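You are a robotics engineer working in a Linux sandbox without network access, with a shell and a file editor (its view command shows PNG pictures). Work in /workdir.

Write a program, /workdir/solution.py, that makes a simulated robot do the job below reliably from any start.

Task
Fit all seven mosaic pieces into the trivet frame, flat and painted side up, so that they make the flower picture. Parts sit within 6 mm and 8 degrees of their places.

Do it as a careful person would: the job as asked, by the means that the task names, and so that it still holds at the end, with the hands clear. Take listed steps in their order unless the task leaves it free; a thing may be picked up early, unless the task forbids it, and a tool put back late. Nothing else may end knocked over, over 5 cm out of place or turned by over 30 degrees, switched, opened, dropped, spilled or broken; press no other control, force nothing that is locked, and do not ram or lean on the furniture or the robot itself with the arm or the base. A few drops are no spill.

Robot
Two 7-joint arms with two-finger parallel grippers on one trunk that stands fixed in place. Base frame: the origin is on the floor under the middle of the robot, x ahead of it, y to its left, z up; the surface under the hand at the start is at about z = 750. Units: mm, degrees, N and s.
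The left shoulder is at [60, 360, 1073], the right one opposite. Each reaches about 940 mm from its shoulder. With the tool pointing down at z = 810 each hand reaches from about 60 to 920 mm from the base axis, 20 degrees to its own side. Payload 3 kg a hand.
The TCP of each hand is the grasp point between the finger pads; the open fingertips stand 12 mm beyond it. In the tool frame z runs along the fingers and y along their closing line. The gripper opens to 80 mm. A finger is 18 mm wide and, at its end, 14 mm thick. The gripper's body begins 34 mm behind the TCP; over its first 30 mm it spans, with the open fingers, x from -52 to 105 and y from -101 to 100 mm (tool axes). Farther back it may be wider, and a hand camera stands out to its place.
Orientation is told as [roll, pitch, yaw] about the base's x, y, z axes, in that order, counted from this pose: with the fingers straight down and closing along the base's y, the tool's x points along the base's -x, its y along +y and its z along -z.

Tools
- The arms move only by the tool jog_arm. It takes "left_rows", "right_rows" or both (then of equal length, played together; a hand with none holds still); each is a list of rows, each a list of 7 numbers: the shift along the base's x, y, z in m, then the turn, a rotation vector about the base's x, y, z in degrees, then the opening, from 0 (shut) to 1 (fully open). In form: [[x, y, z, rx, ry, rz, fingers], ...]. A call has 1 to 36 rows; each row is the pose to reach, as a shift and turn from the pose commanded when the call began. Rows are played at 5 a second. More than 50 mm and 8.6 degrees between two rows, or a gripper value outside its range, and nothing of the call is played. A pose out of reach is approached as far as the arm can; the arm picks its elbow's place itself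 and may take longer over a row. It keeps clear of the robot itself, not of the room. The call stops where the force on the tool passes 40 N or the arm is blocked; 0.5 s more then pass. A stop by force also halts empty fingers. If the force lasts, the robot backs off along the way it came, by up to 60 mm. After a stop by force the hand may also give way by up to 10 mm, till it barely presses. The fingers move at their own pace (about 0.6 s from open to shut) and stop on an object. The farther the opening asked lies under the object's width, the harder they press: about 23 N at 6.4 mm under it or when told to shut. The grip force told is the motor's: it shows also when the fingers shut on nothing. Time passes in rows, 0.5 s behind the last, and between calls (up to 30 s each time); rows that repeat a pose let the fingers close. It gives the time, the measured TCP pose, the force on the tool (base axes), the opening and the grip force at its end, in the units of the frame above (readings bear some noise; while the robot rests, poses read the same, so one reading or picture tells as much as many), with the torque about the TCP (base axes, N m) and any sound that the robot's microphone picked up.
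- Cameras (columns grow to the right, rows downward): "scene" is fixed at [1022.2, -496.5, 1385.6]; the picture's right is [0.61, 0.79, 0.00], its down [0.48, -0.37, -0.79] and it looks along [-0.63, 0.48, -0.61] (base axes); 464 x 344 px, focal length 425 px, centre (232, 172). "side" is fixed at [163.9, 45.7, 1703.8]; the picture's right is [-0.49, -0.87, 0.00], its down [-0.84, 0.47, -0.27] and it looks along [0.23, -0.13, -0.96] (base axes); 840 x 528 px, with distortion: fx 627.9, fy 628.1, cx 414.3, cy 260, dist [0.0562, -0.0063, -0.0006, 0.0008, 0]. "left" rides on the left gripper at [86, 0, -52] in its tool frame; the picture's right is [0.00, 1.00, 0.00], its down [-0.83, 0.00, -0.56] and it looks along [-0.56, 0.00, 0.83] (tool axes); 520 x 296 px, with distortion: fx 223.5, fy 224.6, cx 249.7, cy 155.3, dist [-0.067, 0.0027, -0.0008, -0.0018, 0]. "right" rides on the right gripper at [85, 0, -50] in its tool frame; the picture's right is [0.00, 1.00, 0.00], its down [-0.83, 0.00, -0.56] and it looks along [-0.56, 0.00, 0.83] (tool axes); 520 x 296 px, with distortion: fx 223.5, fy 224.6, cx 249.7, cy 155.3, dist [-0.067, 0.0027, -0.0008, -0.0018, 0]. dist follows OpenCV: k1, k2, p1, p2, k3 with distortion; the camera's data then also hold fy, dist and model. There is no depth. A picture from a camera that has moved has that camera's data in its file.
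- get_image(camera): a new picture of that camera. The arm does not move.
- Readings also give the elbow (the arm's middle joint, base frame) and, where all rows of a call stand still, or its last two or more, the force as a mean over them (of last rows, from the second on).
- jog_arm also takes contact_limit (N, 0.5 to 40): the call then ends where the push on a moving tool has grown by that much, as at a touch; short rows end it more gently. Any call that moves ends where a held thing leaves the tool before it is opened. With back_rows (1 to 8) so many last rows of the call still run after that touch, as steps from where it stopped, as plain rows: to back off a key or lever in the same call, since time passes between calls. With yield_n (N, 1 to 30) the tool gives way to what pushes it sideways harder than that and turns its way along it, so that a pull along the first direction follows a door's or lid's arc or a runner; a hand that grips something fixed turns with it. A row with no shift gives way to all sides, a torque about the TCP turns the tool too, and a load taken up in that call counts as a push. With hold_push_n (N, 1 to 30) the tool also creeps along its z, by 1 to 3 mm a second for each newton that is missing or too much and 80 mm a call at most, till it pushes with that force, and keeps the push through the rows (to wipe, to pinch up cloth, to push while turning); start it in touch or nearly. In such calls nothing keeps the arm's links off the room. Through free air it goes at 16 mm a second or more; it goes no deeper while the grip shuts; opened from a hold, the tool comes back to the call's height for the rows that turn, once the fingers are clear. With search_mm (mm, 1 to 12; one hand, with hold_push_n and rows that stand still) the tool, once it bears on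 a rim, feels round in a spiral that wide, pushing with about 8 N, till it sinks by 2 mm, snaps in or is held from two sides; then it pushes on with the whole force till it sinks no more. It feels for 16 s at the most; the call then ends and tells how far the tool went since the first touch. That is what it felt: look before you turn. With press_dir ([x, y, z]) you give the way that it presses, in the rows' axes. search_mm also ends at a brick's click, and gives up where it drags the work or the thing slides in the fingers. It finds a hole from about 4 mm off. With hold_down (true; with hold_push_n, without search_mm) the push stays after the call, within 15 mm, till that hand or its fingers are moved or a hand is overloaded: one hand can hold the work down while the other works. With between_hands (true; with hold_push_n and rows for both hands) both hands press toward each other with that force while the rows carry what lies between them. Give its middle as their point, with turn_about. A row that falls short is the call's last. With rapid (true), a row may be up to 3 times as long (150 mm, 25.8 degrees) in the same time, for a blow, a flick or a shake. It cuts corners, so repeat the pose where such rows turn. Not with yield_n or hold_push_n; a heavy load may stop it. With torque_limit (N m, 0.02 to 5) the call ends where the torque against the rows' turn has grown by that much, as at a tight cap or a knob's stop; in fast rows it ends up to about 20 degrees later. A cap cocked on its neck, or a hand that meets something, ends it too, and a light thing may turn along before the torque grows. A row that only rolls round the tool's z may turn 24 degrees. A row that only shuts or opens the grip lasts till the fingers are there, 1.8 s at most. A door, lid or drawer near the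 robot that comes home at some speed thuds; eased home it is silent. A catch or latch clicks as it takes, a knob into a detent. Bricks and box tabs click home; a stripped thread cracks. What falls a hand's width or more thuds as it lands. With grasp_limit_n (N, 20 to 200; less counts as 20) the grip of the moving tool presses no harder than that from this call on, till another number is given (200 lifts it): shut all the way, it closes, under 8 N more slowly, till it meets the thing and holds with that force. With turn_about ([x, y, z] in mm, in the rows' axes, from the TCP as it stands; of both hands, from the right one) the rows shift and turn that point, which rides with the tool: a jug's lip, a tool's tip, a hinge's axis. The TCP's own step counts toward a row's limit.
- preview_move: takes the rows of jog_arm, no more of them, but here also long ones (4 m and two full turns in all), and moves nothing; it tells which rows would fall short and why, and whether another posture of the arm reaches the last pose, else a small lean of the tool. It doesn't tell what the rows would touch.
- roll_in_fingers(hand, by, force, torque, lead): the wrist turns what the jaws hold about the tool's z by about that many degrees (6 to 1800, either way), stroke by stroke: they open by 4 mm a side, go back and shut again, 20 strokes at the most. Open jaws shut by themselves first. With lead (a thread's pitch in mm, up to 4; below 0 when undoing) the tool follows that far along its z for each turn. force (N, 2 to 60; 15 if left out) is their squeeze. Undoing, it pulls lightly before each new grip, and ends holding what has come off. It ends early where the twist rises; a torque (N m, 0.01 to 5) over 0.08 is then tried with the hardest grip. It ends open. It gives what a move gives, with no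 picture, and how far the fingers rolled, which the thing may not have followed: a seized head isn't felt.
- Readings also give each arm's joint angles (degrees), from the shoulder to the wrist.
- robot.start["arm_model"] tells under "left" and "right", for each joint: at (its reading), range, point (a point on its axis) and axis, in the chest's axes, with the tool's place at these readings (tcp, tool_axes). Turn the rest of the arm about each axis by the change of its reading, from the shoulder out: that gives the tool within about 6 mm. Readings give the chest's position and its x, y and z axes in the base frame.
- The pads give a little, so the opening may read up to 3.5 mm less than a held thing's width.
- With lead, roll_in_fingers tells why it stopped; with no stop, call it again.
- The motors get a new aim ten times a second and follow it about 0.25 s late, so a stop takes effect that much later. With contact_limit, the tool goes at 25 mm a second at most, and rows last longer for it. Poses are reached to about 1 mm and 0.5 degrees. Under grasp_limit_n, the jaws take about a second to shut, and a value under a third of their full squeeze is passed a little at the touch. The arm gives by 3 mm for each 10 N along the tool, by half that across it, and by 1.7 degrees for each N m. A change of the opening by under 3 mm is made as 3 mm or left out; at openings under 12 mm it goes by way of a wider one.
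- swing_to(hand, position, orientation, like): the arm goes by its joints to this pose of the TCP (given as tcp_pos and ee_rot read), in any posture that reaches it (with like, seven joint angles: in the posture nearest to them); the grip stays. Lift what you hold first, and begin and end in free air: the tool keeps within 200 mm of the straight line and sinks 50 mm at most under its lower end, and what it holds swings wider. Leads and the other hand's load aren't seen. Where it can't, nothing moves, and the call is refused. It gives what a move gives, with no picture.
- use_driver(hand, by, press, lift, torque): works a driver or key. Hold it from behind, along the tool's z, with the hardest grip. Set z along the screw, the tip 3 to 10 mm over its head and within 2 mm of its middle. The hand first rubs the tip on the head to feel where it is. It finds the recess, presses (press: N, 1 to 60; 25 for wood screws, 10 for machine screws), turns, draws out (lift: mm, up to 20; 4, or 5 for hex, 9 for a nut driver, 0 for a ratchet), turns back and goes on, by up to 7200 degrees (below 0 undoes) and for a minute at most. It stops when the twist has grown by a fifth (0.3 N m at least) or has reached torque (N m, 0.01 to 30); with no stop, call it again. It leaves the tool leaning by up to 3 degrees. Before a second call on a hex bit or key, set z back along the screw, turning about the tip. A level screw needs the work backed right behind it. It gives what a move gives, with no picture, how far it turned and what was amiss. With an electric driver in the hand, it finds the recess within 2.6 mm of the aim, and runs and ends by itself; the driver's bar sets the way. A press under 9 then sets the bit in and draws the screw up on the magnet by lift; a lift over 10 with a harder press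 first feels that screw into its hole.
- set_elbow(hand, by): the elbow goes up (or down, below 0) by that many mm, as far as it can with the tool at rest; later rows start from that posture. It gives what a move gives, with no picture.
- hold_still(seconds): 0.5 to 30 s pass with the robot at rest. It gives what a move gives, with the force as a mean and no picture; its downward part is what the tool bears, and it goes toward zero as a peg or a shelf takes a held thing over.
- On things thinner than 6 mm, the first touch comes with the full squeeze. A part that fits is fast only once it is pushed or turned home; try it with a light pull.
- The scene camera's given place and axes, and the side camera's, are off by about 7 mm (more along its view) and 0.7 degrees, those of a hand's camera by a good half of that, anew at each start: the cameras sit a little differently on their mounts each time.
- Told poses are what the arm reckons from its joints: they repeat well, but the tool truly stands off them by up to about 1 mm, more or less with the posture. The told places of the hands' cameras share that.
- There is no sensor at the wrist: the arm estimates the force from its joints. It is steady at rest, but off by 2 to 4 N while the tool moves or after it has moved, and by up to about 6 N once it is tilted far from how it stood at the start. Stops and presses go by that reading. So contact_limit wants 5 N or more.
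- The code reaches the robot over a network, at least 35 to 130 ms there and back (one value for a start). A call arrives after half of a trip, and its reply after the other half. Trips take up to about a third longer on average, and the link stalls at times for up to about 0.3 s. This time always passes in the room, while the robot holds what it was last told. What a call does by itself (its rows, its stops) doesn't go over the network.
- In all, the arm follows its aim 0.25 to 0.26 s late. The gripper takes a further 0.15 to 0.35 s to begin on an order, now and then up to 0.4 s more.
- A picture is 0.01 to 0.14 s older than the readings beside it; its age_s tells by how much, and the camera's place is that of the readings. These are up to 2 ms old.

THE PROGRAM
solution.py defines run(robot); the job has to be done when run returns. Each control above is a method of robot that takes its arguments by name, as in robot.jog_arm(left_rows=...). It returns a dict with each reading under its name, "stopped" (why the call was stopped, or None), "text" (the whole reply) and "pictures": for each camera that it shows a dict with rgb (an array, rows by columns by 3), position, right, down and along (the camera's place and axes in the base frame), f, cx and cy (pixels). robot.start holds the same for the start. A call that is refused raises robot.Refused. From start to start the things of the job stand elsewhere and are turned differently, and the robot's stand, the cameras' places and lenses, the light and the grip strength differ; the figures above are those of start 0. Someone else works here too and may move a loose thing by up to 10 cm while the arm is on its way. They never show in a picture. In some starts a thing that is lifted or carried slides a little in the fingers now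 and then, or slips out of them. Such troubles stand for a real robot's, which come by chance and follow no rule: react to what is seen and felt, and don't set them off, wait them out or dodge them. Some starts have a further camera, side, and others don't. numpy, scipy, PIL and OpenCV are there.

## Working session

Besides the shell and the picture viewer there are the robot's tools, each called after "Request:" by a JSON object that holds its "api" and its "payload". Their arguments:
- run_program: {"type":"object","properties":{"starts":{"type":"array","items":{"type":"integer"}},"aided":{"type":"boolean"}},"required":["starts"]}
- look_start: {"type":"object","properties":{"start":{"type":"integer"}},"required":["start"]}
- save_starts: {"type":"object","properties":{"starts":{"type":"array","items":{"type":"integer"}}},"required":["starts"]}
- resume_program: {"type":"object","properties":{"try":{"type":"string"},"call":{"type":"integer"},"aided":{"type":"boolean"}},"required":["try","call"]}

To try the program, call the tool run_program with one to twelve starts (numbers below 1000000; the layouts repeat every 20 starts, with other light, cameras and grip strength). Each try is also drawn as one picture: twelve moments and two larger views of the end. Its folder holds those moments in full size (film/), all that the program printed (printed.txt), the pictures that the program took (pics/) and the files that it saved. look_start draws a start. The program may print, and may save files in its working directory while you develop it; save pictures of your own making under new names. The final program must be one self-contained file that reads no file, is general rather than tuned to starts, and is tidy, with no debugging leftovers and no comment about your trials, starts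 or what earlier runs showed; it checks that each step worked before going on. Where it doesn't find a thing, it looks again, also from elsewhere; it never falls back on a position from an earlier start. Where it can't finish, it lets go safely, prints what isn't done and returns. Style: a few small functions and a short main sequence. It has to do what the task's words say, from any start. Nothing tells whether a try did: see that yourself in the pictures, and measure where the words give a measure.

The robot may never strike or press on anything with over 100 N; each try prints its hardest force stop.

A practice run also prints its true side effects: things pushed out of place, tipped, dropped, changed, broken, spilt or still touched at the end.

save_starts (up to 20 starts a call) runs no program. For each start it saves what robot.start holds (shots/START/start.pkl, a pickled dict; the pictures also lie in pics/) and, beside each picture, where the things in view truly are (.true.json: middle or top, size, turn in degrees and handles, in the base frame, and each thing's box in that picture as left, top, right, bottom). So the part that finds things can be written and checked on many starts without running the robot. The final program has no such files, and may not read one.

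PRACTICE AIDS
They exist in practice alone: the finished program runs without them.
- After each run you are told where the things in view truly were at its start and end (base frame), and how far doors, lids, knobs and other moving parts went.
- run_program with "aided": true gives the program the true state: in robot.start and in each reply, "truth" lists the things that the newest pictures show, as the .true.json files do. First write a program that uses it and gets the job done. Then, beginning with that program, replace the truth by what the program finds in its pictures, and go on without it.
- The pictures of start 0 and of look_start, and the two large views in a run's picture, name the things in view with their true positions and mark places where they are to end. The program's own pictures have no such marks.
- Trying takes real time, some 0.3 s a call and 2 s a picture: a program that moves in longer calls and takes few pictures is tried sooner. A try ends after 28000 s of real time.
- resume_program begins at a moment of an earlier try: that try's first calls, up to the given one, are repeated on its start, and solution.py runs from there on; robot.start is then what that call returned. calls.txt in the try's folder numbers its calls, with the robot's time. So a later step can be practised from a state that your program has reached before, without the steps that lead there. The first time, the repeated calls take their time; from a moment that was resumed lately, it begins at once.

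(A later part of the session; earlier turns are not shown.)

```bash
cd /workdir && ls && wc -l main.py && sed -n 1,420p main.py
```

```text
asm0.pkl
asm0.py
ba0.pkl
ba0.py
brief.sh
cal_shots.pkl
chroma.py
debug.txt
dev.py
draw.py
e20.py
e21.py
e22.py
ed.py
edit1.py
edit2.py
explib.py
fitmodel.py
inject.txt
lg.py
lst.py
main.py
main_v1.py
main_v2.py
main_v3.py
main_v4.py
model1.pkl
mont.py
part1_backup.py
part2.py
part3.txt
pics
runlib_survey.py
runs
sh.sh
shots
solution.py
start0
t_align.py
t_align2.py
t_align3.py
t_far.py
t_follow.py
t_frame.py
t_frame2.py
t_plan.py
t_prof.py
t_reach.py
t_rel.py
t_relay.py
t_res.py
t_rim.py
t_rim2.py
t_rim3.py
t_rim4.py
t_rot.py
t_stat.py
t_vis.py
test_slide.txt
tex0.py
v
1107 main.py
"""Fits the seven mosaic pieces into the trivet frame.

Lengths are in mm and angles in degrees. A pose is a 4x4 matrix. That of a piece lies in the
middle of its painted face, that of the frame in the middle of its rim, and that of a hand at
its TCP, with z pointing back along the fingers and y along their closing line.
"""
from collections import Counter, namedtuple
from itertools import islice, product

import cv2
import numpy as np
from numpy.linalg import inv, norm
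from scipy import fft
from scipy.optimize import least_squares
from scipy.spatial import ConvexHull
from scipy.spatial.transform import Rotation

TABLE = 750.0                   # height of the table; each hand checks it by touch
THICK = 12.0                    # of the pieces and of the frame
RECESS = 4.0                    # the frame's floor below its rim
INNER, OUTER = 66.5, 79.0       # half widths of the frame
TOP = TABLE + THICK             # of the frame, and of a piece on the table
SEATED = TOP + THICK - RECESS   # the top of a piece in the frame
TIP = 12.5                      # fingertips beyond the TCP
PLAY = 4.0                      # between an opened finger and what it is to hold
DEEP, SHALLOW = 6.0, 4.5        # how far the fingertips reach down the sides of a piece
REACH = 712.0                   # from a shoulder to its wrist, with a little in hand
LEEWAY = 43.0                   # how far the frame may be slid from where it stood
FRAME = "trivet frame"

# Outlines in the finished picture, in the order of laying: each piece leaves room for the
# fingers that bring the next, and only the centre has to be let go above its place.
OUTLINES = {
    "two dots": [(-65.5, 13.0), (-30.1, 9.2), (-15.1, 27.1), (-24.0, 65.5), (-65.5, 65.5)],
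    "three dots": [(12.5, -33.2), (18.4, -65.5), (65.5, -65.5), (65.5, -12.4), (36.9, -8.9)],
    "side petals": [(21.3, 22.2), (37.3, -7.0), (65.5, -10.4), (65.5, 65.5), (47.8, 65.5)],
    "leaves": [(-65.5, -65.5), (-62.1, -65.5), (-21.6, -22.6), (-30.3, 7.4), (-65.5, 11.0)],
    "top petals": [(-13.2, 27.5), (19.5, 23.4), (45.5, 65.5), (-21.9, 65.5)],
    "stem": [(16.5, -65.5), (10.7, -33.9), (-19.8, -23.6), (-59.4, -65.5)],
    "flower centre": [(-28.8, 8.0), (-19.4, -21.4), (11.5, -31.4), (35.1, -7.5), (19.5, 21.5), (-13.5, 25.2)],
}
WHITE, BLUE, PALE, GREEN = (220, 222, 215), (35, 68, 165), (135, 178, 228), (52, 122, 68)
YELLOW, ORANGE, OCHRE, BROWN = (208, 162, 15), (190, 82, 35), (120, 115, 90), (105, 80, 60)
SQUARE = np.array([(-1.0, -1), (1, -1), (1, 1), (-1, 1)])

# How far a fit may take a pose from where it was expected: x, y, z, then turns about them.
FLAT = (20, 20, 0.3, 0.15, 0.15, 20)
LEVEL = (20, 20, 10, 0.3, 0.3, 20)
FREE = (20, 20, 10, 8, 8, 20)
# Rounds of looks over the left half of the table, as x, y and yaw; the right half mirrors them.
OUTLOOKS = [[(520, 200, 0), (740, 200, 0)], [(620, 20, -50), (620, 360, -50)],
            [(470, 60, -20), (790, 60, -20), (620, 300, -90)]]
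# The ways a fallen piece may lie, as its height over the table, its bearing and its tilt.
LEANS = [(0, 0, 0), (10, 0, 0), (20, 0, 0), *product([10], range(0, 360, 60), (17, 32))]
CELLS = 256                     # along each side of a plan view

Edges = namedtuple("Edges", "points normals colours faces probes outline")
Grips = namedtuple("Grips", "poses widths costs")
Part = namedtuple("Part", "outline home edges grips")
Sighting = namedtuple("Sighting", "pose score outline picture points pixels normals")
Plan = namedtuple("Plan", "cost arm grip target")


    """A step didn't work out and is to be planned anew."""


class Stuck(Exception):
    """The job can't be finished."""


# ---------------------------------------------------------------------------- geometry

def pose_at(x=0.0, y=0.0, z=0.0, yaw=0.0, pitch=0.0, roll=0.0):
    pose = np.eye(4)
    pose[:3, :3] = Rotation.from_euler("xyz", [roll, pitch, yaw], degrees=True).as_matrix()
    pose[:3, 3] = x, y, z
    return pose


def nudged(pose, step):
    """The pose shifted by step[:3] and turned about its origin by the vector step[3:]."""
    new = pose.copy()
    new[:3, 3] += step[:3]
    new[:3, :3] = Rotation.from_rotvec(step[3:], degrees=True).as_matrix() @ pose[:3, :3]
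    return new


def step_between(old, new):
    turn = Rotation.from_matrix(new[:3, :3] @ old[:3, :3].T).as_rotvec(degrees=True)
    return np.r_[new[:3, 3] - old[:3, 3], turn]


def shifted(pose, x=0.0, y=0.0, z=0.0):
    new = pose.copy()
    new[:3, 3] += x, y, z
    return new


def yaw_of(pose):
    return np.degrees(np.arctan2(pose[..., 1, 0] - pose[..., 0, 1], pose[..., 0, 0] + pose[..., 1, 1]))


def tilt_of(pose):
    return np.degrees(np.arccos(np.clip(pose[2, 2], -1, 1)))


def levelled(pose, z):
    return pose_at(pose[0, 3], pose[1, 3], z, yaw_of(pose))


def in_space(points, z=0.0):
    return np.column_stack([points, np.full(len(points), z)])


def apply(pose, points):
    return points @ pose[:3, :3].T + pose[:3, 3]


def sides(polygon):
    """Outward normals of a counter-clockwise polygon's sides, and their offsets."""
    run = np.roll(polygon, -1, axis=0) - polygon
    normals = run[:, ::-1] * (1, -1) / norm(run, axis=1, keepdims=True)
    return normals, (normals * polygon).sum(1)


def outside(polygon, points):
    """How far points lie outside a convex polygon; negative inside."""
    normals, offsets = sides(polygon)
    return (points[..., :2] @ normals.T - offsets).max(-1)


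def gap(one, other):
    """The room between two convex polygons; negative where they overlap."""
    (normals, offsets), (other_normals, other_offsets) = sides(one), sides(other)
    return max((other @ normals.T - offsets).min(0).max(),
               (one @ other_normals.T - other_offsets).min(0).max())


def walk(polygon, spacing):
    """Evenly spaced points round a polygon, with the outward normal at each."""
    ring = np.vstack([polygon, polygon[:1]])
    ends = np.r_[0, np.cumsum(norm(np.diff(ring, axis=0), axis=1))]
    way = np.arange(spacing / 2, ends[-1], spacing)
    points = np.column_stack([np.interp(way, ends, column) for column in ring.T])
    return points, sides(polygon)[0][np.searchsorted(ends, way) - 1]


def prism(pose, polygon, low, high):
    """The bounding planes of a solid, as rows that are negative inside it."""
    normals, offsets = sides(polygon)
    walls = np.column_stack([in_space(normals), -offsets])
    return np.vstack([walls, (0, 0, 1, -high), (0, 0, -1, low)]) @ inv(pose)


# ---------------------------------------------------------------------------- the mosaic

def stroke(base, tip, widths):
    """A brush stroke from base to tip, with these half widths along it."""
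    run = np.subtract(tip, base)
    spine = base + np.linspace(0, 1, len(widths))[:, None] * run
    across = np.outer(widths, (run[1], -run[0])) / norm(run)
    return np.vstack([spine + across, (spine - across)[::-1]])


def leaf(base, tip, width):
    return stroke(base, tip, 0.01 + width * np.sin(np.pi * np.linspace(0, 1, 21) ** 1.29))


def polar(radius, angle):
    return radius * np.array([np.cos(np.radians(angle)), np.sin(np.radians(angle))]).T


def disc(middle, radius):
    return middle + polar(radius, np.arange(0, 360, 10))


def painting():
    """The flower picture as polygons with their colours, from the lowest coat up."""
    heart = np.array([10.63, 14.64])
    stem = [(5.6, 4.4), (-2.7, -14.6), (-13.2, -29.1), (-30.5, -42.4), (-49.2, -49.2)]
    leaves = [((-7.7, -22.7), (-38.1, -17.3)), ((-7.7, -22.7), (15.6, -42.2)),
              ((-26.5, -39.9), (-39.6, -21.5)), ((-26.5, -39.9), (-4.6, -44.5))]
    petals = [(80, 6.8, 39.8, 9.25, BLUE), (80, 11.7, 32.1, 3.0, PALE), (102.5, 26.5, 41.2, 2.1, ORANGE)]
    dots = [(-43.9, 44.1), (-46.5, 26.7), (46.5, -26.6), (45.1, -42.6), (30.5, -46.6)]
    coats = [(SQUARE * 61.8, BLUE), (SQUARE * 59.1, WHITE)]
    coats += [(stroke(a, b, (1.1, 1.1)), GREEN) for a, b in zip(stem, stem[1:])]
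    coats += [(leaf(a, b, 5.9), GREEN) for a, b in leaves]
    coats += [(leaf(heart + polar(base, angle + turn), heart + polar(tip, angle + turn), width), colour)
              for angle, base, tip, width, colour in petals for turn in range(0, 360, 45)]
    coats += [(disc(heart, 11.4), YELLOW), (disc(heart, 4.7), ORANGE)]
    return coats + [(disc(dot, 3.7), OCHRE) for dot in dots]


def colour_at(coats, points):
    colours = np.tile(np.float32(WHITE), (len(points), 1))
    for polygon, colour in coats:
        colours[outside(polygon, points) < 0] = colour
    return colours


def piece_edges(outline, middle, coats):
    """Points on the outline and on the paint's borders, with the step in colour at each."""
    walks = [walk(polygon, 1.2) for polygon in [outline] + [coat[0] for coat in coats]]
    points, normals = (np.vstack(part) for part in zip(*walks))
    rim = np.arange(len(points)) < len(walks[0][0])
    inner, deeper, outer, farther = (colour_at(coats, points + k * normals) for k in (-0.3, -1.4, 0.3, 1.4))
    outer[rim] = farther[rim] = BROWN
    keep = (inner == deeper).all(1) & (outer == farther).all(1) & (norm(outer - inner, axis=1) > 60)
    keep &= np.where(rim, norm(points[:, None] - outline, axis=2).min(1) > 2, outside(outline, points) < -1.5)
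    points, step = in_space(points[keep] - middle), (outer - inner)[keep]
    return Edges(points, in_space(normals[keep]), step / norm(step, axis=1, keepdims=True),
                 np.tile((0.0, 0, 1), (len(points), 1)), points + (0, 0, 0.5), rim[keep])


def frame_edges():
    """Where the light floor ends: at the foot of the far walls, at the lip of the near ones."""
    points, normals = walk(SQUARE * INNER, 1.5)
    keep = np.abs(points).min(1) < INNER - 6
    points, normals = points[keep], in_space(normals[keep])
    probes = in_space(points, 0.5 - RECESS) - 6 * normals
    colours = np.full((2 * len(points), 3), -3 ** -0.5)
    return Edges(np.vstack([in_space(points, -RECESS), in_space(points)]), np.vstack([normals] * 2), colours,
                 np.vstack([-normals, normals]), np.vstack([probes] * 2), np.ones(len(colours), bool))


def grips_on(outline):
    """Ways to hold a piece: one pad flat on a side, the other on a corner or a near-parallel side."""
    points, normals = walk(outline, 0.25)
    for (normal, offset), centre in product(zip(*sides(outline)), range(-20, 21, 2)):
        along = np.array([normal[1], -normal[0]])
        slide, depth = points @ along - centre, offset - points @ normal
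        flat = slide[(np.abs(slide) < 8.5) & (depth < 0.01)]
        if len(flat) * 0.25 < 12:
            continue
        far = np.argmax(np.where(np.abs(slide) < 8.5, depth, 0))
        slant = np.degrees(np.arccos(np.clip(-normals[far] @ normal, -1, 1))) * (abs(slide[far]) > 6.5)
        if depth[far] < 80 - 2 * PLAY and slant < 20 and flat.min() - 0.5 < slide[far] < flat.max() + 0.5:
            pose = pose_at(*(centre * along + (offset - depth[far] / 2) * normal),
                           yaw=np.degrees(np.arctan2(along[1], along[0])))
            cost = slant / 3 + abs(centre) / 2 + abs(centre + slide[far]) / 4 + (68 - len(flat)) / 10
            for turn, pitch, down in product((0, 180), (0, 15, -15, 30), (DEEP, SHALLOW)):
                rise = TIP * np.cos(np.radians(pitch)) + 9 * np.sin(np.radians(abs(pitch))) - down
                yield (pose @ pose_at(z=rise, yaw=turn, pitch=pitch), depth[far],
                       cost + 1.5 * abs(pitch) + 3 * (DEEP - down))


def rail_grips():
    """Ways to hold the frame, with one finger on each side of a rail."""
    for rail, slide, turn in product(range(0, 360, 90), (0, -25, 25), (0, 180)):
        pose = pose_at(yaw=rail) @ pose_at(slide, (INNER + OUTER) / 2, TIP - RECESS + 0.8, turn)
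        yield pose, OUTER - INNER, abs(slide) / 10


def stacked(grips):
    return Grips(*map(np.array, zip(*grips)))


def make_piece(corners):
    outline = np.array(corners)
    moments = cv2.moments(outline.astype(np.float32))
    middle = np.array([moments["m10"], moments["m01"]]) / moments["m00"]
    return Part(outline - middle, pose_at(*middle, THICK - RECESS), piece_edges(outline, middle, painting()),
                stacked(grips_on(outline - middle)))


PIECES = {name: make_piece(corners) for name, corners in OUTLINES.items()}
PARTS = {FRAME: Part(SQUARE * OUTER, None, frame_edges(), stacked(rail_grips())), **PIECES}


def footprint(name, pose):
    return apply(pose, in_space(PARTS[name].outline))[:, :2]


def joined(parts):
    """The edges of several things, given with their poses, as those of one."""
    moved = [Edges(apply(pose, e.points), e.normals @ pose[:3, :3].T, e.colours,
                   e.faces @ pose[:3, :3].T, apply(pose, e.probes), e.outline) for e, pose in parts]
    return Edges(*map(np.concatenate, zip(*moved)))


# ---------------------------------------------------------------------------- seeing

class Picture:
    def __init__(self, data, pose, fingers):
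        self.lens, self.pose, self.fingers = data, pose, fingers
        self.rgb = cv2.GaussianBlur(data["rgb"].astype(np.float32), (0, 0), 0.6)

    def project(self, points):
        local = (points - self.pose[:3, 3]) @ self.pose[:3, :3]
        x, y = np.clip(local[:, :2] / np.maximum(local[:, 2:], 1), -3, 3).T
        k1, k2, p1, p2, k3 = self.lens.get("dist", np.zeros(5))
        r = x * x + y * y
        radial = 1 + r * (k1 + r * (k2 + r * k3))
        u = x * radial + 2 * p1 * x * y + p2 * (r + 2 * x * x)
        v = y * radial + 2 * p2 * x * y + p1 * (r + 2 * y * y)
        focal = self.lens["f"], self.lens.get("fy", self.lens["f"])
        return np.column_stack([u, v]) * focal + (self.lens["cx"], self.lens["cy"])

    def colours(self, pixels):
        return cv2.remap(self.rgb, pixels.astype(np.float32), None, cv2.INTER_LINEAR, None, cv2.BORDER_REPLICATE)

    def shows(self, points, solids=()):
        """Which points lie in the picture, with neither a finger nor a solid in front."""
        pixels = self.project(points)
        shown = ((pixels > 3) & (pixels < np.subtract(self.rgb.shape[1::-1], 4))).all(1)
        for planes in [*solids, *self.fingers]:
            here, there = points @ planes[:, :3].T + planes[:, 3], planes @ self.pose[:, 3]
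            crossing = here / (here - there + 1e-9)
            enters = np.where(here >= there, crossing, 0).max(1).clip(0)
            shown &= enters >= np.where(here < there, crossing, 1).min(1).clip(None, 1)
        return shown

    def visible(self, edges, pose, solids):
        placed = joined([(edges, pose)])
        facing = ((self.pose[:3, 3] - placed.points) * placed.faces).sum(1) > 0
        shown = facing & self.shows(placed.points, solids) & self.shows(placed.probes, solids)
        return Edges(*(column[shown] for column in edges))

    def match(self, edges, pose, reach):
        """For each edge point the pixel within reach where its step in colour is strongest."""
        def pixels_of(points):
            return self.project(apply(pose, points))
        pixels = pixels_of(edges.points)
        run = pixels_of(edges.points + 0.1 * np.cross((0, 0, 1), edges.normals)) - pixels
        normals = run[:, ::-1] * (1, -1) / (norm(run, axis=1, keepdims=True) + 1e-9)
        scale = 10 * ((pixels_of(edges.points + 0.1 * edges.normals) - pixels) * normals).sum(1)
        normals *= np.sign(scale)[:, None]
        span = np.maximum(reach * np.abs(scale), 1.5)
        shifts = np.arange(-np.ceil(span.max()) - 1, np.ceil(span.max()) + 1.1, 0.5)
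        profile = self.colours(pixels[:, None] + shifts[:, None] * normals[:, None])
        slope = ((profile[:, 2:] - profile[:, :-2]) * edges.colours[:, None]).sum(2)
        before, here, after, shifts = slope[:, :-2], slope[:, 1:-1], slope[:, 2:], shifts[2:-2]
        peaks = np.where((here >= before) & (here > after) & (np.abs(shifts) <= span[:, None]), here, 0)
        best = np.arange(len(pixels)), peaks.argmax(1)
        bend = np.minimum(before + after - 2 * here, -1e-6)
        shift = (shifts + 0.25 * (before - after) / bend)[best]
        return pixels + shift[:, None] * normals, normals, peaks[best] > 9, span

    def misfit(self, pose, points, pixels, normals):
        return ((self.project(apply(pose, points)) - pixels) * normals).sum(1)

    def fit(self, edges, start, freedom, solids=(), reaches=(3, 3, 2, 1.5, 1, 0.7, 0.5)):
        """Draws a pose onto the edges in the picture; None if too little of the thing is in view."""
        step, prior = np.zeros(6), np.diag(0.3 / np.square(freedom))
        for reach in reaches:
            pose = nudged(start, step)
            shown = self.visible(edges, pose, solids)
            if len(shown.points) < 60 or shown.outline.sum() < 30:
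                return None
            pixels, normals, found, span = self.match(shown, pose, reach)
            matches = shown.points[found], pixels[found], normals[found]
            errors = self.misfit(pose, *matches)
            slopes = np.column_stack([self.misfit(nudged(start, step + small), *matches) - errors
                                      for small in 0.01 * np.eye(6)]) / 0.01
            change = np.zeros(6)
            for _ in range(3):
                weighted = slopes.T / (1 + np.square((errors + slopes @ change) / (span[found] / 3)))
                change = -np.linalg.solve(weighted @ slopes + prior, weighted @ errors + prior @ step)
            step += change
        good = found.copy()
        good[found] = np.abs(errors + slopes @ change) < 0.7
        score, outline = good.sum() / max(len(good), 180), good[shown.outline].sum() / max(shown.outline.sum(), 90)
        return Sighting(nudged(start, step), score, outline, self, shown.points[good], pixels[good], normals[good])

    def plan_view(self, plane, grain):
        """Directions of the edges on a plane, as seen from straight above it."""
        steps = grain * (np.arange(CELLS) - CELLS // 2)
        grid = np.stack(np.meshgrid(steps, steps), -1)
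        points = apply(plane, in_space(grid.reshape(-1, 2)))
        light = self.colours(self.project(points).reshape(grid.shape)).min(2)
        down, across = np.gradient(cv2.GaussianBlur(light, (0, 0), 0.8))
        slopes = (across + 1j * down) / np.sqrt(across ** 2 + down ** 2 + 60)
        return slopes * self.shows(points).reshape(CELLS, CELLS), grid

    def search(self, edges, plane, radius):
        """The few poses on a plane, and near its origin, that suit the picture best."""
        grain = np.clip(norm((self.pose - plane)[:3, 3]) / 130, 1.2, 2.2)
        view, grid = self.plan_view(plane @ pose_at(z=edges.points[:, 2].mean()), grain)
        spectrum, turns = fft.fft2(view.astype(np.complex64)), range(0, 360, 6)
        scores = np.array([fft.ifft2(spectrum * fft.fft2(stencil(edges, turn, grain)).conj()).real
                           for turn in turns])
        best = scores.max(0) * (norm(grid, axis=2) < radius)
        for _ in range(4):
            cell = np.unravel_index(best.argmax(), best.shape)
            yield plane @ pose_at(*grid[cell], 0, turns[scores[:, cell[0], cell[1]].argmax()])
            best[norm(grid - grid[cell], axis=2) < 8] = 0


def stencil(edges, turn, grain):
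    """A shape's edge directions, dark to light, drawn as Picture.plan_view gives them."""
    turned = joined([(edges, pose_at(yaw=turn))])
    columns, rows = np.round(turned.points[:, :2] / grain).astype(int).T
    drawn = np.zeros((CELLS, CELLS), np.complex64)
    np.add.at(drawn, (rows, columns), turned.normals @ (1, 1j, 0) * edges.colours.sum(1).clip(-1, 1))
    return drawn


def convincing(sighting, outline=0.8):
    """Glare can wash the paint out, so the outline alone may be enough."""
    return sighting is not None and (sighting.score > 0.68 or sighting.outline > outline)


def merit(sighting):
    return sighting.score + sighting.outline if sighting else 0.0


# ---------------------------------------------------------------------------- the hands

def hand_hull():
    """Points on the underside of the fingers and the body, and the way each moves as the jaws open."""
    tip = walk(SQUARE * (9, 7) + (0, 7), 3.2)[0]
    finger = np.vstack([in_space(tip, -TIP), in_space(tip * 1.05, 0.0)])
    body = in_space(np.array(list(product(range(-105, 53, 26), range(-100, 101, 25)))), 34.0)
    points = np.vstack([finger, finger * (1, -1, 1), body])
    return points, np.outer(np.repeat([0.5, -0.5, 0], [len(finger), len(finger), len(body)]), (0, 1, 0))


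class Hand:
    """An arm with its gripper and its camera."""
```

```bash
cd /workdir && sed -n 420,800p main.py
```

```text
    """An arm with its gripper and its camera."""

    def __init__(self, robot, name, side):
        self.robot, self.name, self.side = robot, name, side
        self.shoulder = np.add(robot.start["chest position"], (60, 360 * side, 0))
        self.reading, self.opening = robot.start, 80.0
        self.height_error, self.mount, self.calibrated = 0.0, np.eye(4), False
        self.held = None            # the name of what the fingers hold
        self.load = None            # its pose, counted from the TCP
        self.source = None          # the hand's pose when it took that up
        self.aim = self.pose()

    def pose(self):
        x, y, z = self.reading[self.name + "_tcp_pos"]
        return pose_at(x, y, z - self.height_error, *self.reading[self.name + "_ee_rot"][::-1])

    def width(self):
        return self.reading[self.name + "_width"]

    def holds_piece(self):
        return self.held in PIECES and self.width() > 25

    def stretch(self, poses):
        """How far the arm has to reach from shoulder to wrist."""
        axis = poses[..., :3, 2]
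        wrist = poses[..., :3, 3] + 207 * axis - self.shoulder
        along = (wrist * axis).sum(-1)
        return np.hypot(along, np.sqrt(np.square(wrist).sum(-1) - along ** 2) - 88)

    def twist(self, poses):
        """How far the last joint stands from the middle of its range."""
        bearing = np.arctan2(poses[..., 1, 3] - self.shoulder[1], poses[..., 0, 3] - self.shoulder[0])
        return (yaw_of(poses) - np.degrees(bearing) + 42 * self.side + 180) % 360 - 180

    def effort(self, poses):
        """Grows as the arm nears the end of its range, and is infinite beyond."""
        stretch, twist = self.stretch(poses), np.abs(self.twist(poses))
        within = (stretch < REACH) & (twist < 150) & (poses[..., 1, 3] * self.side > -200)
        return np.where(within, np.maximum(stretch - REACH + 40, 0) / 10 + np.maximum(twist - 110, 0) / 10, np.inf)

    def path(self, target, stride):
        """Poses on the straight way to the target, turning the way round that the wrist allows."""
        turn = yaw_of(target) - yaw_of(self.aim)
        turn += 360 * np.round((self.twist(target) - self.twist(self.aim) - turn) / 360)
        first, last = (step_between(pose_at(yaw=yaw_of(pose)), pose) for pose in (self.aim, target))
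        count = int(max(norm((last - first)[:3]) / stride, (abs(turn) + norm((last - first)[3:])) / 8)) + 1
        shares = [*np.linspace(0, 1, count + 1)[1:], 1]
        return [nudged(pose_at(yaw=yaw_of(self.aim) + share * turn), first + share * (last - first))
                for share in shares]

    def play(self, poses, **limits):
        """Runs through the poses and tells whether the hand got to the last."""
        steps = [step_between(self.aim, pose) for pose in poses]
        rows = [[*map(float, step[:3] / 1000), *map(float, step[3:]), float(self.opening / 80)] for step in steps]
        self.reading = self.robot.jog_arm(**{self.name + "_rows": rows}, **limits)
        error = step_between(poses[-1], self.pose())
        arrived = not self.reading["stopped"] and norm(error) < 3
        self.aim = nudged(poses[-1], 0.25 * error) if arrived else self.pose()
        return arrived

    def move(self, target, stride=40, **limits):
        poses = self.path(target, stride)
        return all(self.play(poses[at:at + 20], **limits) for at in range(0, len(poses), 20))

    def go(self, target, stride=40):
        if not self.move(target, stride):
            raise Again(f"The {self.name} hand didn't get there: {self.reading['stopped'] or 'it fell short'}.")

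    def ease(self, target):
        """Moves slowly till the target or a touch, and tells how far above the target it ended."""
        self.move(target, 3, contact_limit=6)
        return self.pose()[2, 3] - target[2, 3]

    def set_jaws(self, opening):
        self.opening = opening
        self.play([self.aim] * 5)

    def look(self):
        data = self.robot.get_image(camera=self.name)["pictures"][self.name]
        told = np.eye(4)
        told[:3] = np.column_stack([data[key] for key in ("right", "down", "along", "position")])
        fingers = [prism(self.pose(), SQUARE * (x, y) + (0, side * (self.width() / 2 + y - 1)), low, high)
                   for side in (-1, 1) for x, y, low, high in ((10, 9, -13, 8), (12, 15, 8, 45))]
        return Picture(data, shifted(told, z=-self.height_error) @ self.mount, fingers)

    def glances(self):
        """A picture from where the hand is, then others from either side, out of any glare."""
        start = self.aim
        yield self.look()
        for turn in (60, -60):
            pose = nudged(start, np.array([0, 0, 0, 0, 0, turn]))
            if self.effort(pose) < np.inf:
                self.go(pose)
                yield self.look()

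    def look_at(self, point, distance, yaw, pitches=(20, 10, 0)):
        """A picture of the point from that distance and side; None if the arm doesn't reach there."""
        back = pose_at(86 - 0.563 * distance, 0, 0.826 * distance - 52)
        for pitch in pitches:
            pose = pose_at(*point, yaw * self.side, pitch) @ back
            if self.effort(pose) < np.inf:
                self.opening = 80
                self.go(pose)
                return self.look()
        return None

    def touch(self, tips):
        """Brings the shut fingertips down on a piece, and tells how far above that pose they met it."""
        pose = tips @ pose_at(z=TIP)
        self.opening = 0
        self.go(shifted(pose, z=40))
        height = self.ease(shifted(pose, z=-8)) - 8
        if not -5 < height < 15:
            raise Again(f"The {self.name} hand didn't feel a piece where it was seen.")
        return height

    def park(self):
        rest = pose_at(380, 430 * self.side, 1060)
        return norm(step_between(self.aim, rest)) < 10 or self.move(rest)


# ---------------------------------------------------------------------------- the bench

class Bench:
    """The two hands, and what is known of the things on the table."""

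    def __init__(self, robot):
        self.hands = Hand(robot, "left", 1), Hand(robot, "right", -1)
        self.poses = {}             # of the frame and the loose pieces
        self.laid = {}              # of the pieces that sit in their places, counted from the frame
        self.facing = -90.0         # the frame's yaw; to begin with, the picture faces the robot
        self.origin = None          # where the frame stood at first
        self.zone = None            # the stretch of table on which the things lay at first
        self.shunned = []           # spots in it where something unseen stands
        self.attempt = None         # the thing being moved, with its plan
        self.retouches = Counter()  # of pieces that lay nearly right; each makes the check a little milder
        self.doubts = {name: np.zeros((2, len(part.grips.costs))) for name, part in PARTS.items()}

    def call(self, hand):
        """Clears the other hand out of the way."""
        if not self.hands[hand is self.hands[0]].park():
            raise Again(f"The {hand.name} hand has no free way.")
        return hand

    def views(self, point, distance, pitches):
        """Pictures of a point from side after side, beginning with the hand that is at work."""
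        for hand in sorted(self.hands, key=lambda hand: hand.aim[2, 3]):
            now = yaw_of(hand.aim) * hand.side
            for yaw in sorted(range(45, -181, -45), key=lambda yaw: abs((yaw - now + 180) % 360 - 180)):
                if picture := self.call(hand).look_at(point, distance, yaw, pitches):
                    yield picture

    def loose(self):
        return [name for name in PIECES if name not in self.laid]

    def strays(self):
        """The loose pieces that don't lie flat on the bare table, the highest first."""
        frame = footprint(FRAME, self.poses[FRAME])
        heights = {name: pose[2, 3] for name, pose in self.poses.items() if name != FRAME
                   and (pose[2, 3] > TOP + 3 or tilt_of(pose) > 5 or gap(frame, footprint(name, pose)) < -8)}
        return sorted(heights, key=heights.get, reverse=True)

    def things(self, but=None, **changed):
        poses = {**self.poses, **changed}
        if FRAME in poses:
            poses.update({name: poses[FRAME] @ seat for name, seat in self.laid.items()})
        return {name: pose for name, pose in poses.items() if name != but}

    def place(self, name):
        return self.poses[FRAME] @ PIECES[name].home

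    def set_frame(self, pose):
        """All sides of the frame look alike, so the one that is nearest to facing as before is kept."""
        self.poses[FRAME] = levelled(pose, TOP) @ pose_at(yaw=90 * np.round((self.facing - yaw_of(pose)) / 90))
        self.facing = yaw_of(self.poses[FRAME])

    def enclose(self, footprints):
        """Shifts the frame's pose so that none of these pokes through a wall."""
        corners = apply(inv(self.poses[FRAME]), in_space(np.vstack([self.poses[FRAME][:2, 3], *footprints])))[:, :2]
        excess = np.maximum(corners.max(0) - INNER, 0) + np.minimum(corners.min(0) + INNER, 0)
        self.set_frame(self.poses[FRAME] @ pose_at(*excess.clip(-2, 2)))

    def seated(self, name, pose, tolerance=1.6):
        """Whether a piece lies flat on the frame's floor."""
        return abs(pose[2, 3] - SEATED) < tolerance and tilt_of(pose) < 2.8 + 0.3 * self.retouches[name]

    def note(self, name, pose):
        """Counts a piece as laid if it lies flat in its place, leaving room for those to come."""
        seat = inv(self.poses[FRAME]) @ pose
        error = np.abs(step_between(PIECES[name].home, seat))
        roomy = all(gap(footprint(name, seat), footprint(other, PIECES[other].home))
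                    > 0.3 * (1 - self.retouches[name]) for other in self.loose() if other != name)
        self.forget(name)
        if roomy and self.seated(name, pose) and norm(error[:2]) < 4 and error[5] < 5:
            self.laid[name] = levelled(seat, THICK - RECESS)
        else:
            self.poses[name] = pose

    def forget(self, name):
        self.poses.pop(name, None)
        self.laid.pop(name, None)

    def lose(self, name):
        self.forget(name)
        raise Again(f"The {name} isn't seen where it was expected.")

    def mosaic(self):
        return joined([(PIECES[name].edges, seat) for name, seat in self.laid.items()])

    def edges(self, name):
        """A thing's edges. As the frame fills up, the pieces in it show best where it is."""
        return self.mosaic() if name == FRAME and len(self.laid) > 1 else PARTS[name].edges

    def solids(self, name, pose):
        """What may hide a thing at that pose."""
        return [prism(there, PIECES[other].outline, -THICK, -1)
                for other, there in self.things(name, **{name: pose}).items() if other != FRAME]

    def spot(self, picture, name, guess, freedom=FREE, radius=30, leans=()):
        """What looks most like a thing near the guess, or like it lying there in one of these ways."""
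        def fit(start):
            return picture.fit(self.edges(name), start, freedom, self.solids(name, start))
        seen = fit(guess)
        for plane in [guess, *(pose_at(*guess[:2, 3], TOP + z, yaw, tilt) for z, yaw, tilt in leans)]:
            if merit(seen) < 1.7:
                seen = max([seen, *map(fit, picture.search(self.edges(name), plane, radius))], key=merit)
        return seen

    def seek(self, name, pictures, *latitude, clear=1.7):
        """The best sighting of a thing in these pictures, which are taken only till one is clear."""
        best = None
        for picture in pictures:
            best = max(best, self.spot(picture, name, self.things()[name], *latitude), key=merit)
            if merit(best) > clear:
                break
        if not convincing(best):
            self.lose(name)
        return best

    def gaps(self, name, pose):
        """The room between a piece at that pose and the four rails, then each other piece."""
        rail = in_space(SQUARE * ((OUTER - INNER) / 2, OUTER) + ((OUTER + INNER) / 2, 0))
        others = [apply(self.poses[FRAME] @ pose_at(yaw=turn), rail)[:, :2] for turn in range(0, 360, 90)]
        others += [footprint(other, there) for other, there in self.things(name).items() if other != FRAME]
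        return np.array([gap(footprint(name, pose), other) for other in others])

    def headroom(self, name, pose, margin=1.5):
        """For each grip on a thing at that pose, how far the opened hand stays above all else."""
        grips, (points, spread) = PARTS[name].grips, hand_hull()
        points = points + spread * (grips.widths + 2 * PLAY)[:, None, None]
        tools = pose @ grips.poses
        points = points @ tools[:, :3, :3].transpose(0, 2, 1) + tools[:, None, :3, 3]
        room = points[..., 2] - TABLE
        for other, there in self.things(name).items():
            local = apply(inv(there), points)
            beyond = outside(PARTS[other].outline, local)
            height = local[..., 2] + RECESS * (other == FRAME) * (beyond < INNER - OUTER - margin)
            room = np.where(beyond < margin, np.minimum(room, height), room)
        return room.min(1)

    def efforts(self, name, pose):
        return np.array([hand.effort(pose @ PARTS[name].grips.poses) for hand in self.hands])

    def taking(self, name):
        """The cost of taking a thing, for each arm and grip."""
        pose = self.poses[name]
        tight = self.headroom(name, pose, 4) < 0.3
        costs = self.efforts(name, pose) + PARTS[name].grips.costs + self.doubts[name] + 6 * tight
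        return np.where((self.headroom(name, pose) > 0.3) & (self.doubts[name] < 20), costs, np.inf)

    def drops(self, name):
        """For each grip, how far above its place a piece has to be let go."""
        return np.maximum(0.7 - self.headroom(name, self.place(name)), 0)

    def laying(self, name):
        """The cost of laying a piece in its place, for each arm and grip."""
        drops = self.drops(name)
        return self.efforts(name, self.place(name)) + np.where(drops < 7.5, 4 * drops, np.inf)

    def free_spots(self, name, kept_clear=()):
        """Poses on the table at which a piece has room for fingers all round."""
        grid = np.mgrid[tuple(slice(low, high, 20) for low, high in zip(self.zone.min(0), self.zone.max(0)))]
        taken = [footprint(other, pose) for other, pose in self.things(name).items()] + self.shunned
        for yaw in range(0, 360, 30):
            rims = grid.reshape(2, -1).T[:, None] + walk(footprint(name, pose_at(yaw=yaw)), 6)[0]
            free = outside(self.zone, rims).max(1) < 3
            for polygon in [*taken, *kept_clear]:
                free &= outside(polygon, rims).min(1) > 22
            yield from (pose_at(x, y, TOP, yaw) for x, y in grid.reshape(2, -1).T[free])


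def cheapest(costs, target=None):
    arm, grip = np.unravel_index(costs.argmin(), costs.shape)
    return Plan(costs[arm, grip], arm, grip, target)


def plan_aside(bench, name, onward, kept_clear=()):
    """The best way to move a piece to a free spot, given the costs of each grip from there on."""
    taking, plans = bench.taking(name), [Plan(np.inf, 0, 0, None)]
    for spot in bench.free_spots(name, kept_clear):
        efforts = bench.efforts(name, spot)
        way = norm(spot[:3, 3] - bench.poses[name][:3, 3]) + norm(spot[:3, 3] - bench.poses[FRAME][:3, 3])
        plans.append(cheapest(taking + efforts + (efforts + onward).min() + way / 100 + 12, spot))
    return min(plans, key=lambda plan: plan.cost)


def plan_piece(bench, name):
    """Straight into its place if one hand can do that well, else by way of a spot on the table."""
    laying = bench.laying(name)
    onward = laying + PARTS[name].grips.costs + bench.doubts[name]
    direct = cheapest(bench.taking(name) + laying)
    if direct.cost < onward.min() + 12:
        return direct
    return min(direct, plan_aside(bench, name, onward), key=lambda plan: plan.cost)


def plan_slide(bench, name):
    """The way to slide a piece that fingers can't get round: into its place, or out into the open."""
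    pose, options = bench.poses[name], []
    if norm((pose - bench.place(name))[:2, 3]) < 10:
        return [entry(bench, name, 0, 1.5), snug(bench, name)]
    least, farthest = np.minimum(bench.gaps(name, pose), 1) - 0.5, max(outside(bench.zone, pose[:3, 3]), -10)
    for angle in range(0, 360, 15):
        for distance in range(3, 70, 3):
            target = shifted(pose, *polar(distance, angle))
            gaps = bench.gaps(name, target)
            if (gaps < least).any() or outside(bench.zone, target[:3, 3]) > farthest:
                break
            inside = -outside(bench.zone, footprint(name, target)).max()
            options.append((np.exp(-np.r_[gaps, inside] / 10).sum() + distance / 300, target))
    if not options:
        raise Stuck(f"The {name} can't be taken or slid.")
    return [min(options, key=lambda option: option[0])[1]]


def entry(bench, name, wall_slack, piece_slack):
    """The pose near its place at which a piece keeps off walls and neighbours, but for their slack."""
    def pose(step):
        return bench.place(name) @ pose_at(*step[:2], 0, step[2])

    def risks(step):
        walls, pieces = np.split(bench.gaps(name, pose(step)), [4])
        return np.r_[np.exp(-np.r_[walls + wall_slack, pieces + piece_slack] / 2), step * (0.1, 0.1, 0.3)]
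    return pose(least_squares(risks, np.zeros(3), bounds=(-2.5, 2.5)).x)


def snug(bench, name):
    """Its place, but right against the walls along which a piece lies."""
    return bench.place(name) @ pose_at(*1.6 * np.trunc(PIECES[name].home[:2, 3] / 30))


def in_the_way(bench, region):
    return [name for name, pose in bench.poses.items() if name != FRAME and gap(region, footprint(name, pose)) < 8]


def hull(polygons):
    points = np.vstack(polygons)
    return points[ConvexHull(points).vertices]


def plan_frame(bench):
    """A pose close by at which all places in the frame are in reach, and the table swept on the way."""
    frame, options = bench.poses[FRAME], []
    points = [bench.origin + polar(*way) for way in product(np.linspace(0, LEEWAY, 5), range(105, 256, 15))]
    for point in [frame[:2, 3], *points]:
        pose, way = pose_at(*point, TOP, yaw_of(frame)), norm(point - frame[:2, 3])
        tools = np.array([shifted(pose @ PIECES[name].home, z=TIP - DEEP) for name in bench.loose()])
        stretch = np.minimum(*(hand.stretch(tools) for hand in bench.hands)).max()
        swept = hull([footprint(FRAME, frame), footprint(FRAME, pose)])
        bother = (way > 0) * (3 + way / 10 + 8 * len(in_the_way(bench, swept)))
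        options.append((max(stretch - REACH + 4, 0) + bother, pose, swept))
    return min(options, key=lambda option: option[0])[1:]


# ---------------------------------------------------------------------------- finding the things

def sightings(bench, hand, turn):
    """All that looks like the frame or a loose piece in one round of pictures, with its name."""
    for x, y, yaw in OUTLOOKS[turn % len(OUTLOOKS)]:
        middle = pose_at(x, y * hand.side, TOP)
        if picture := bench.call(hand).look_at(middle[:3, 3], 290, yaw):
```

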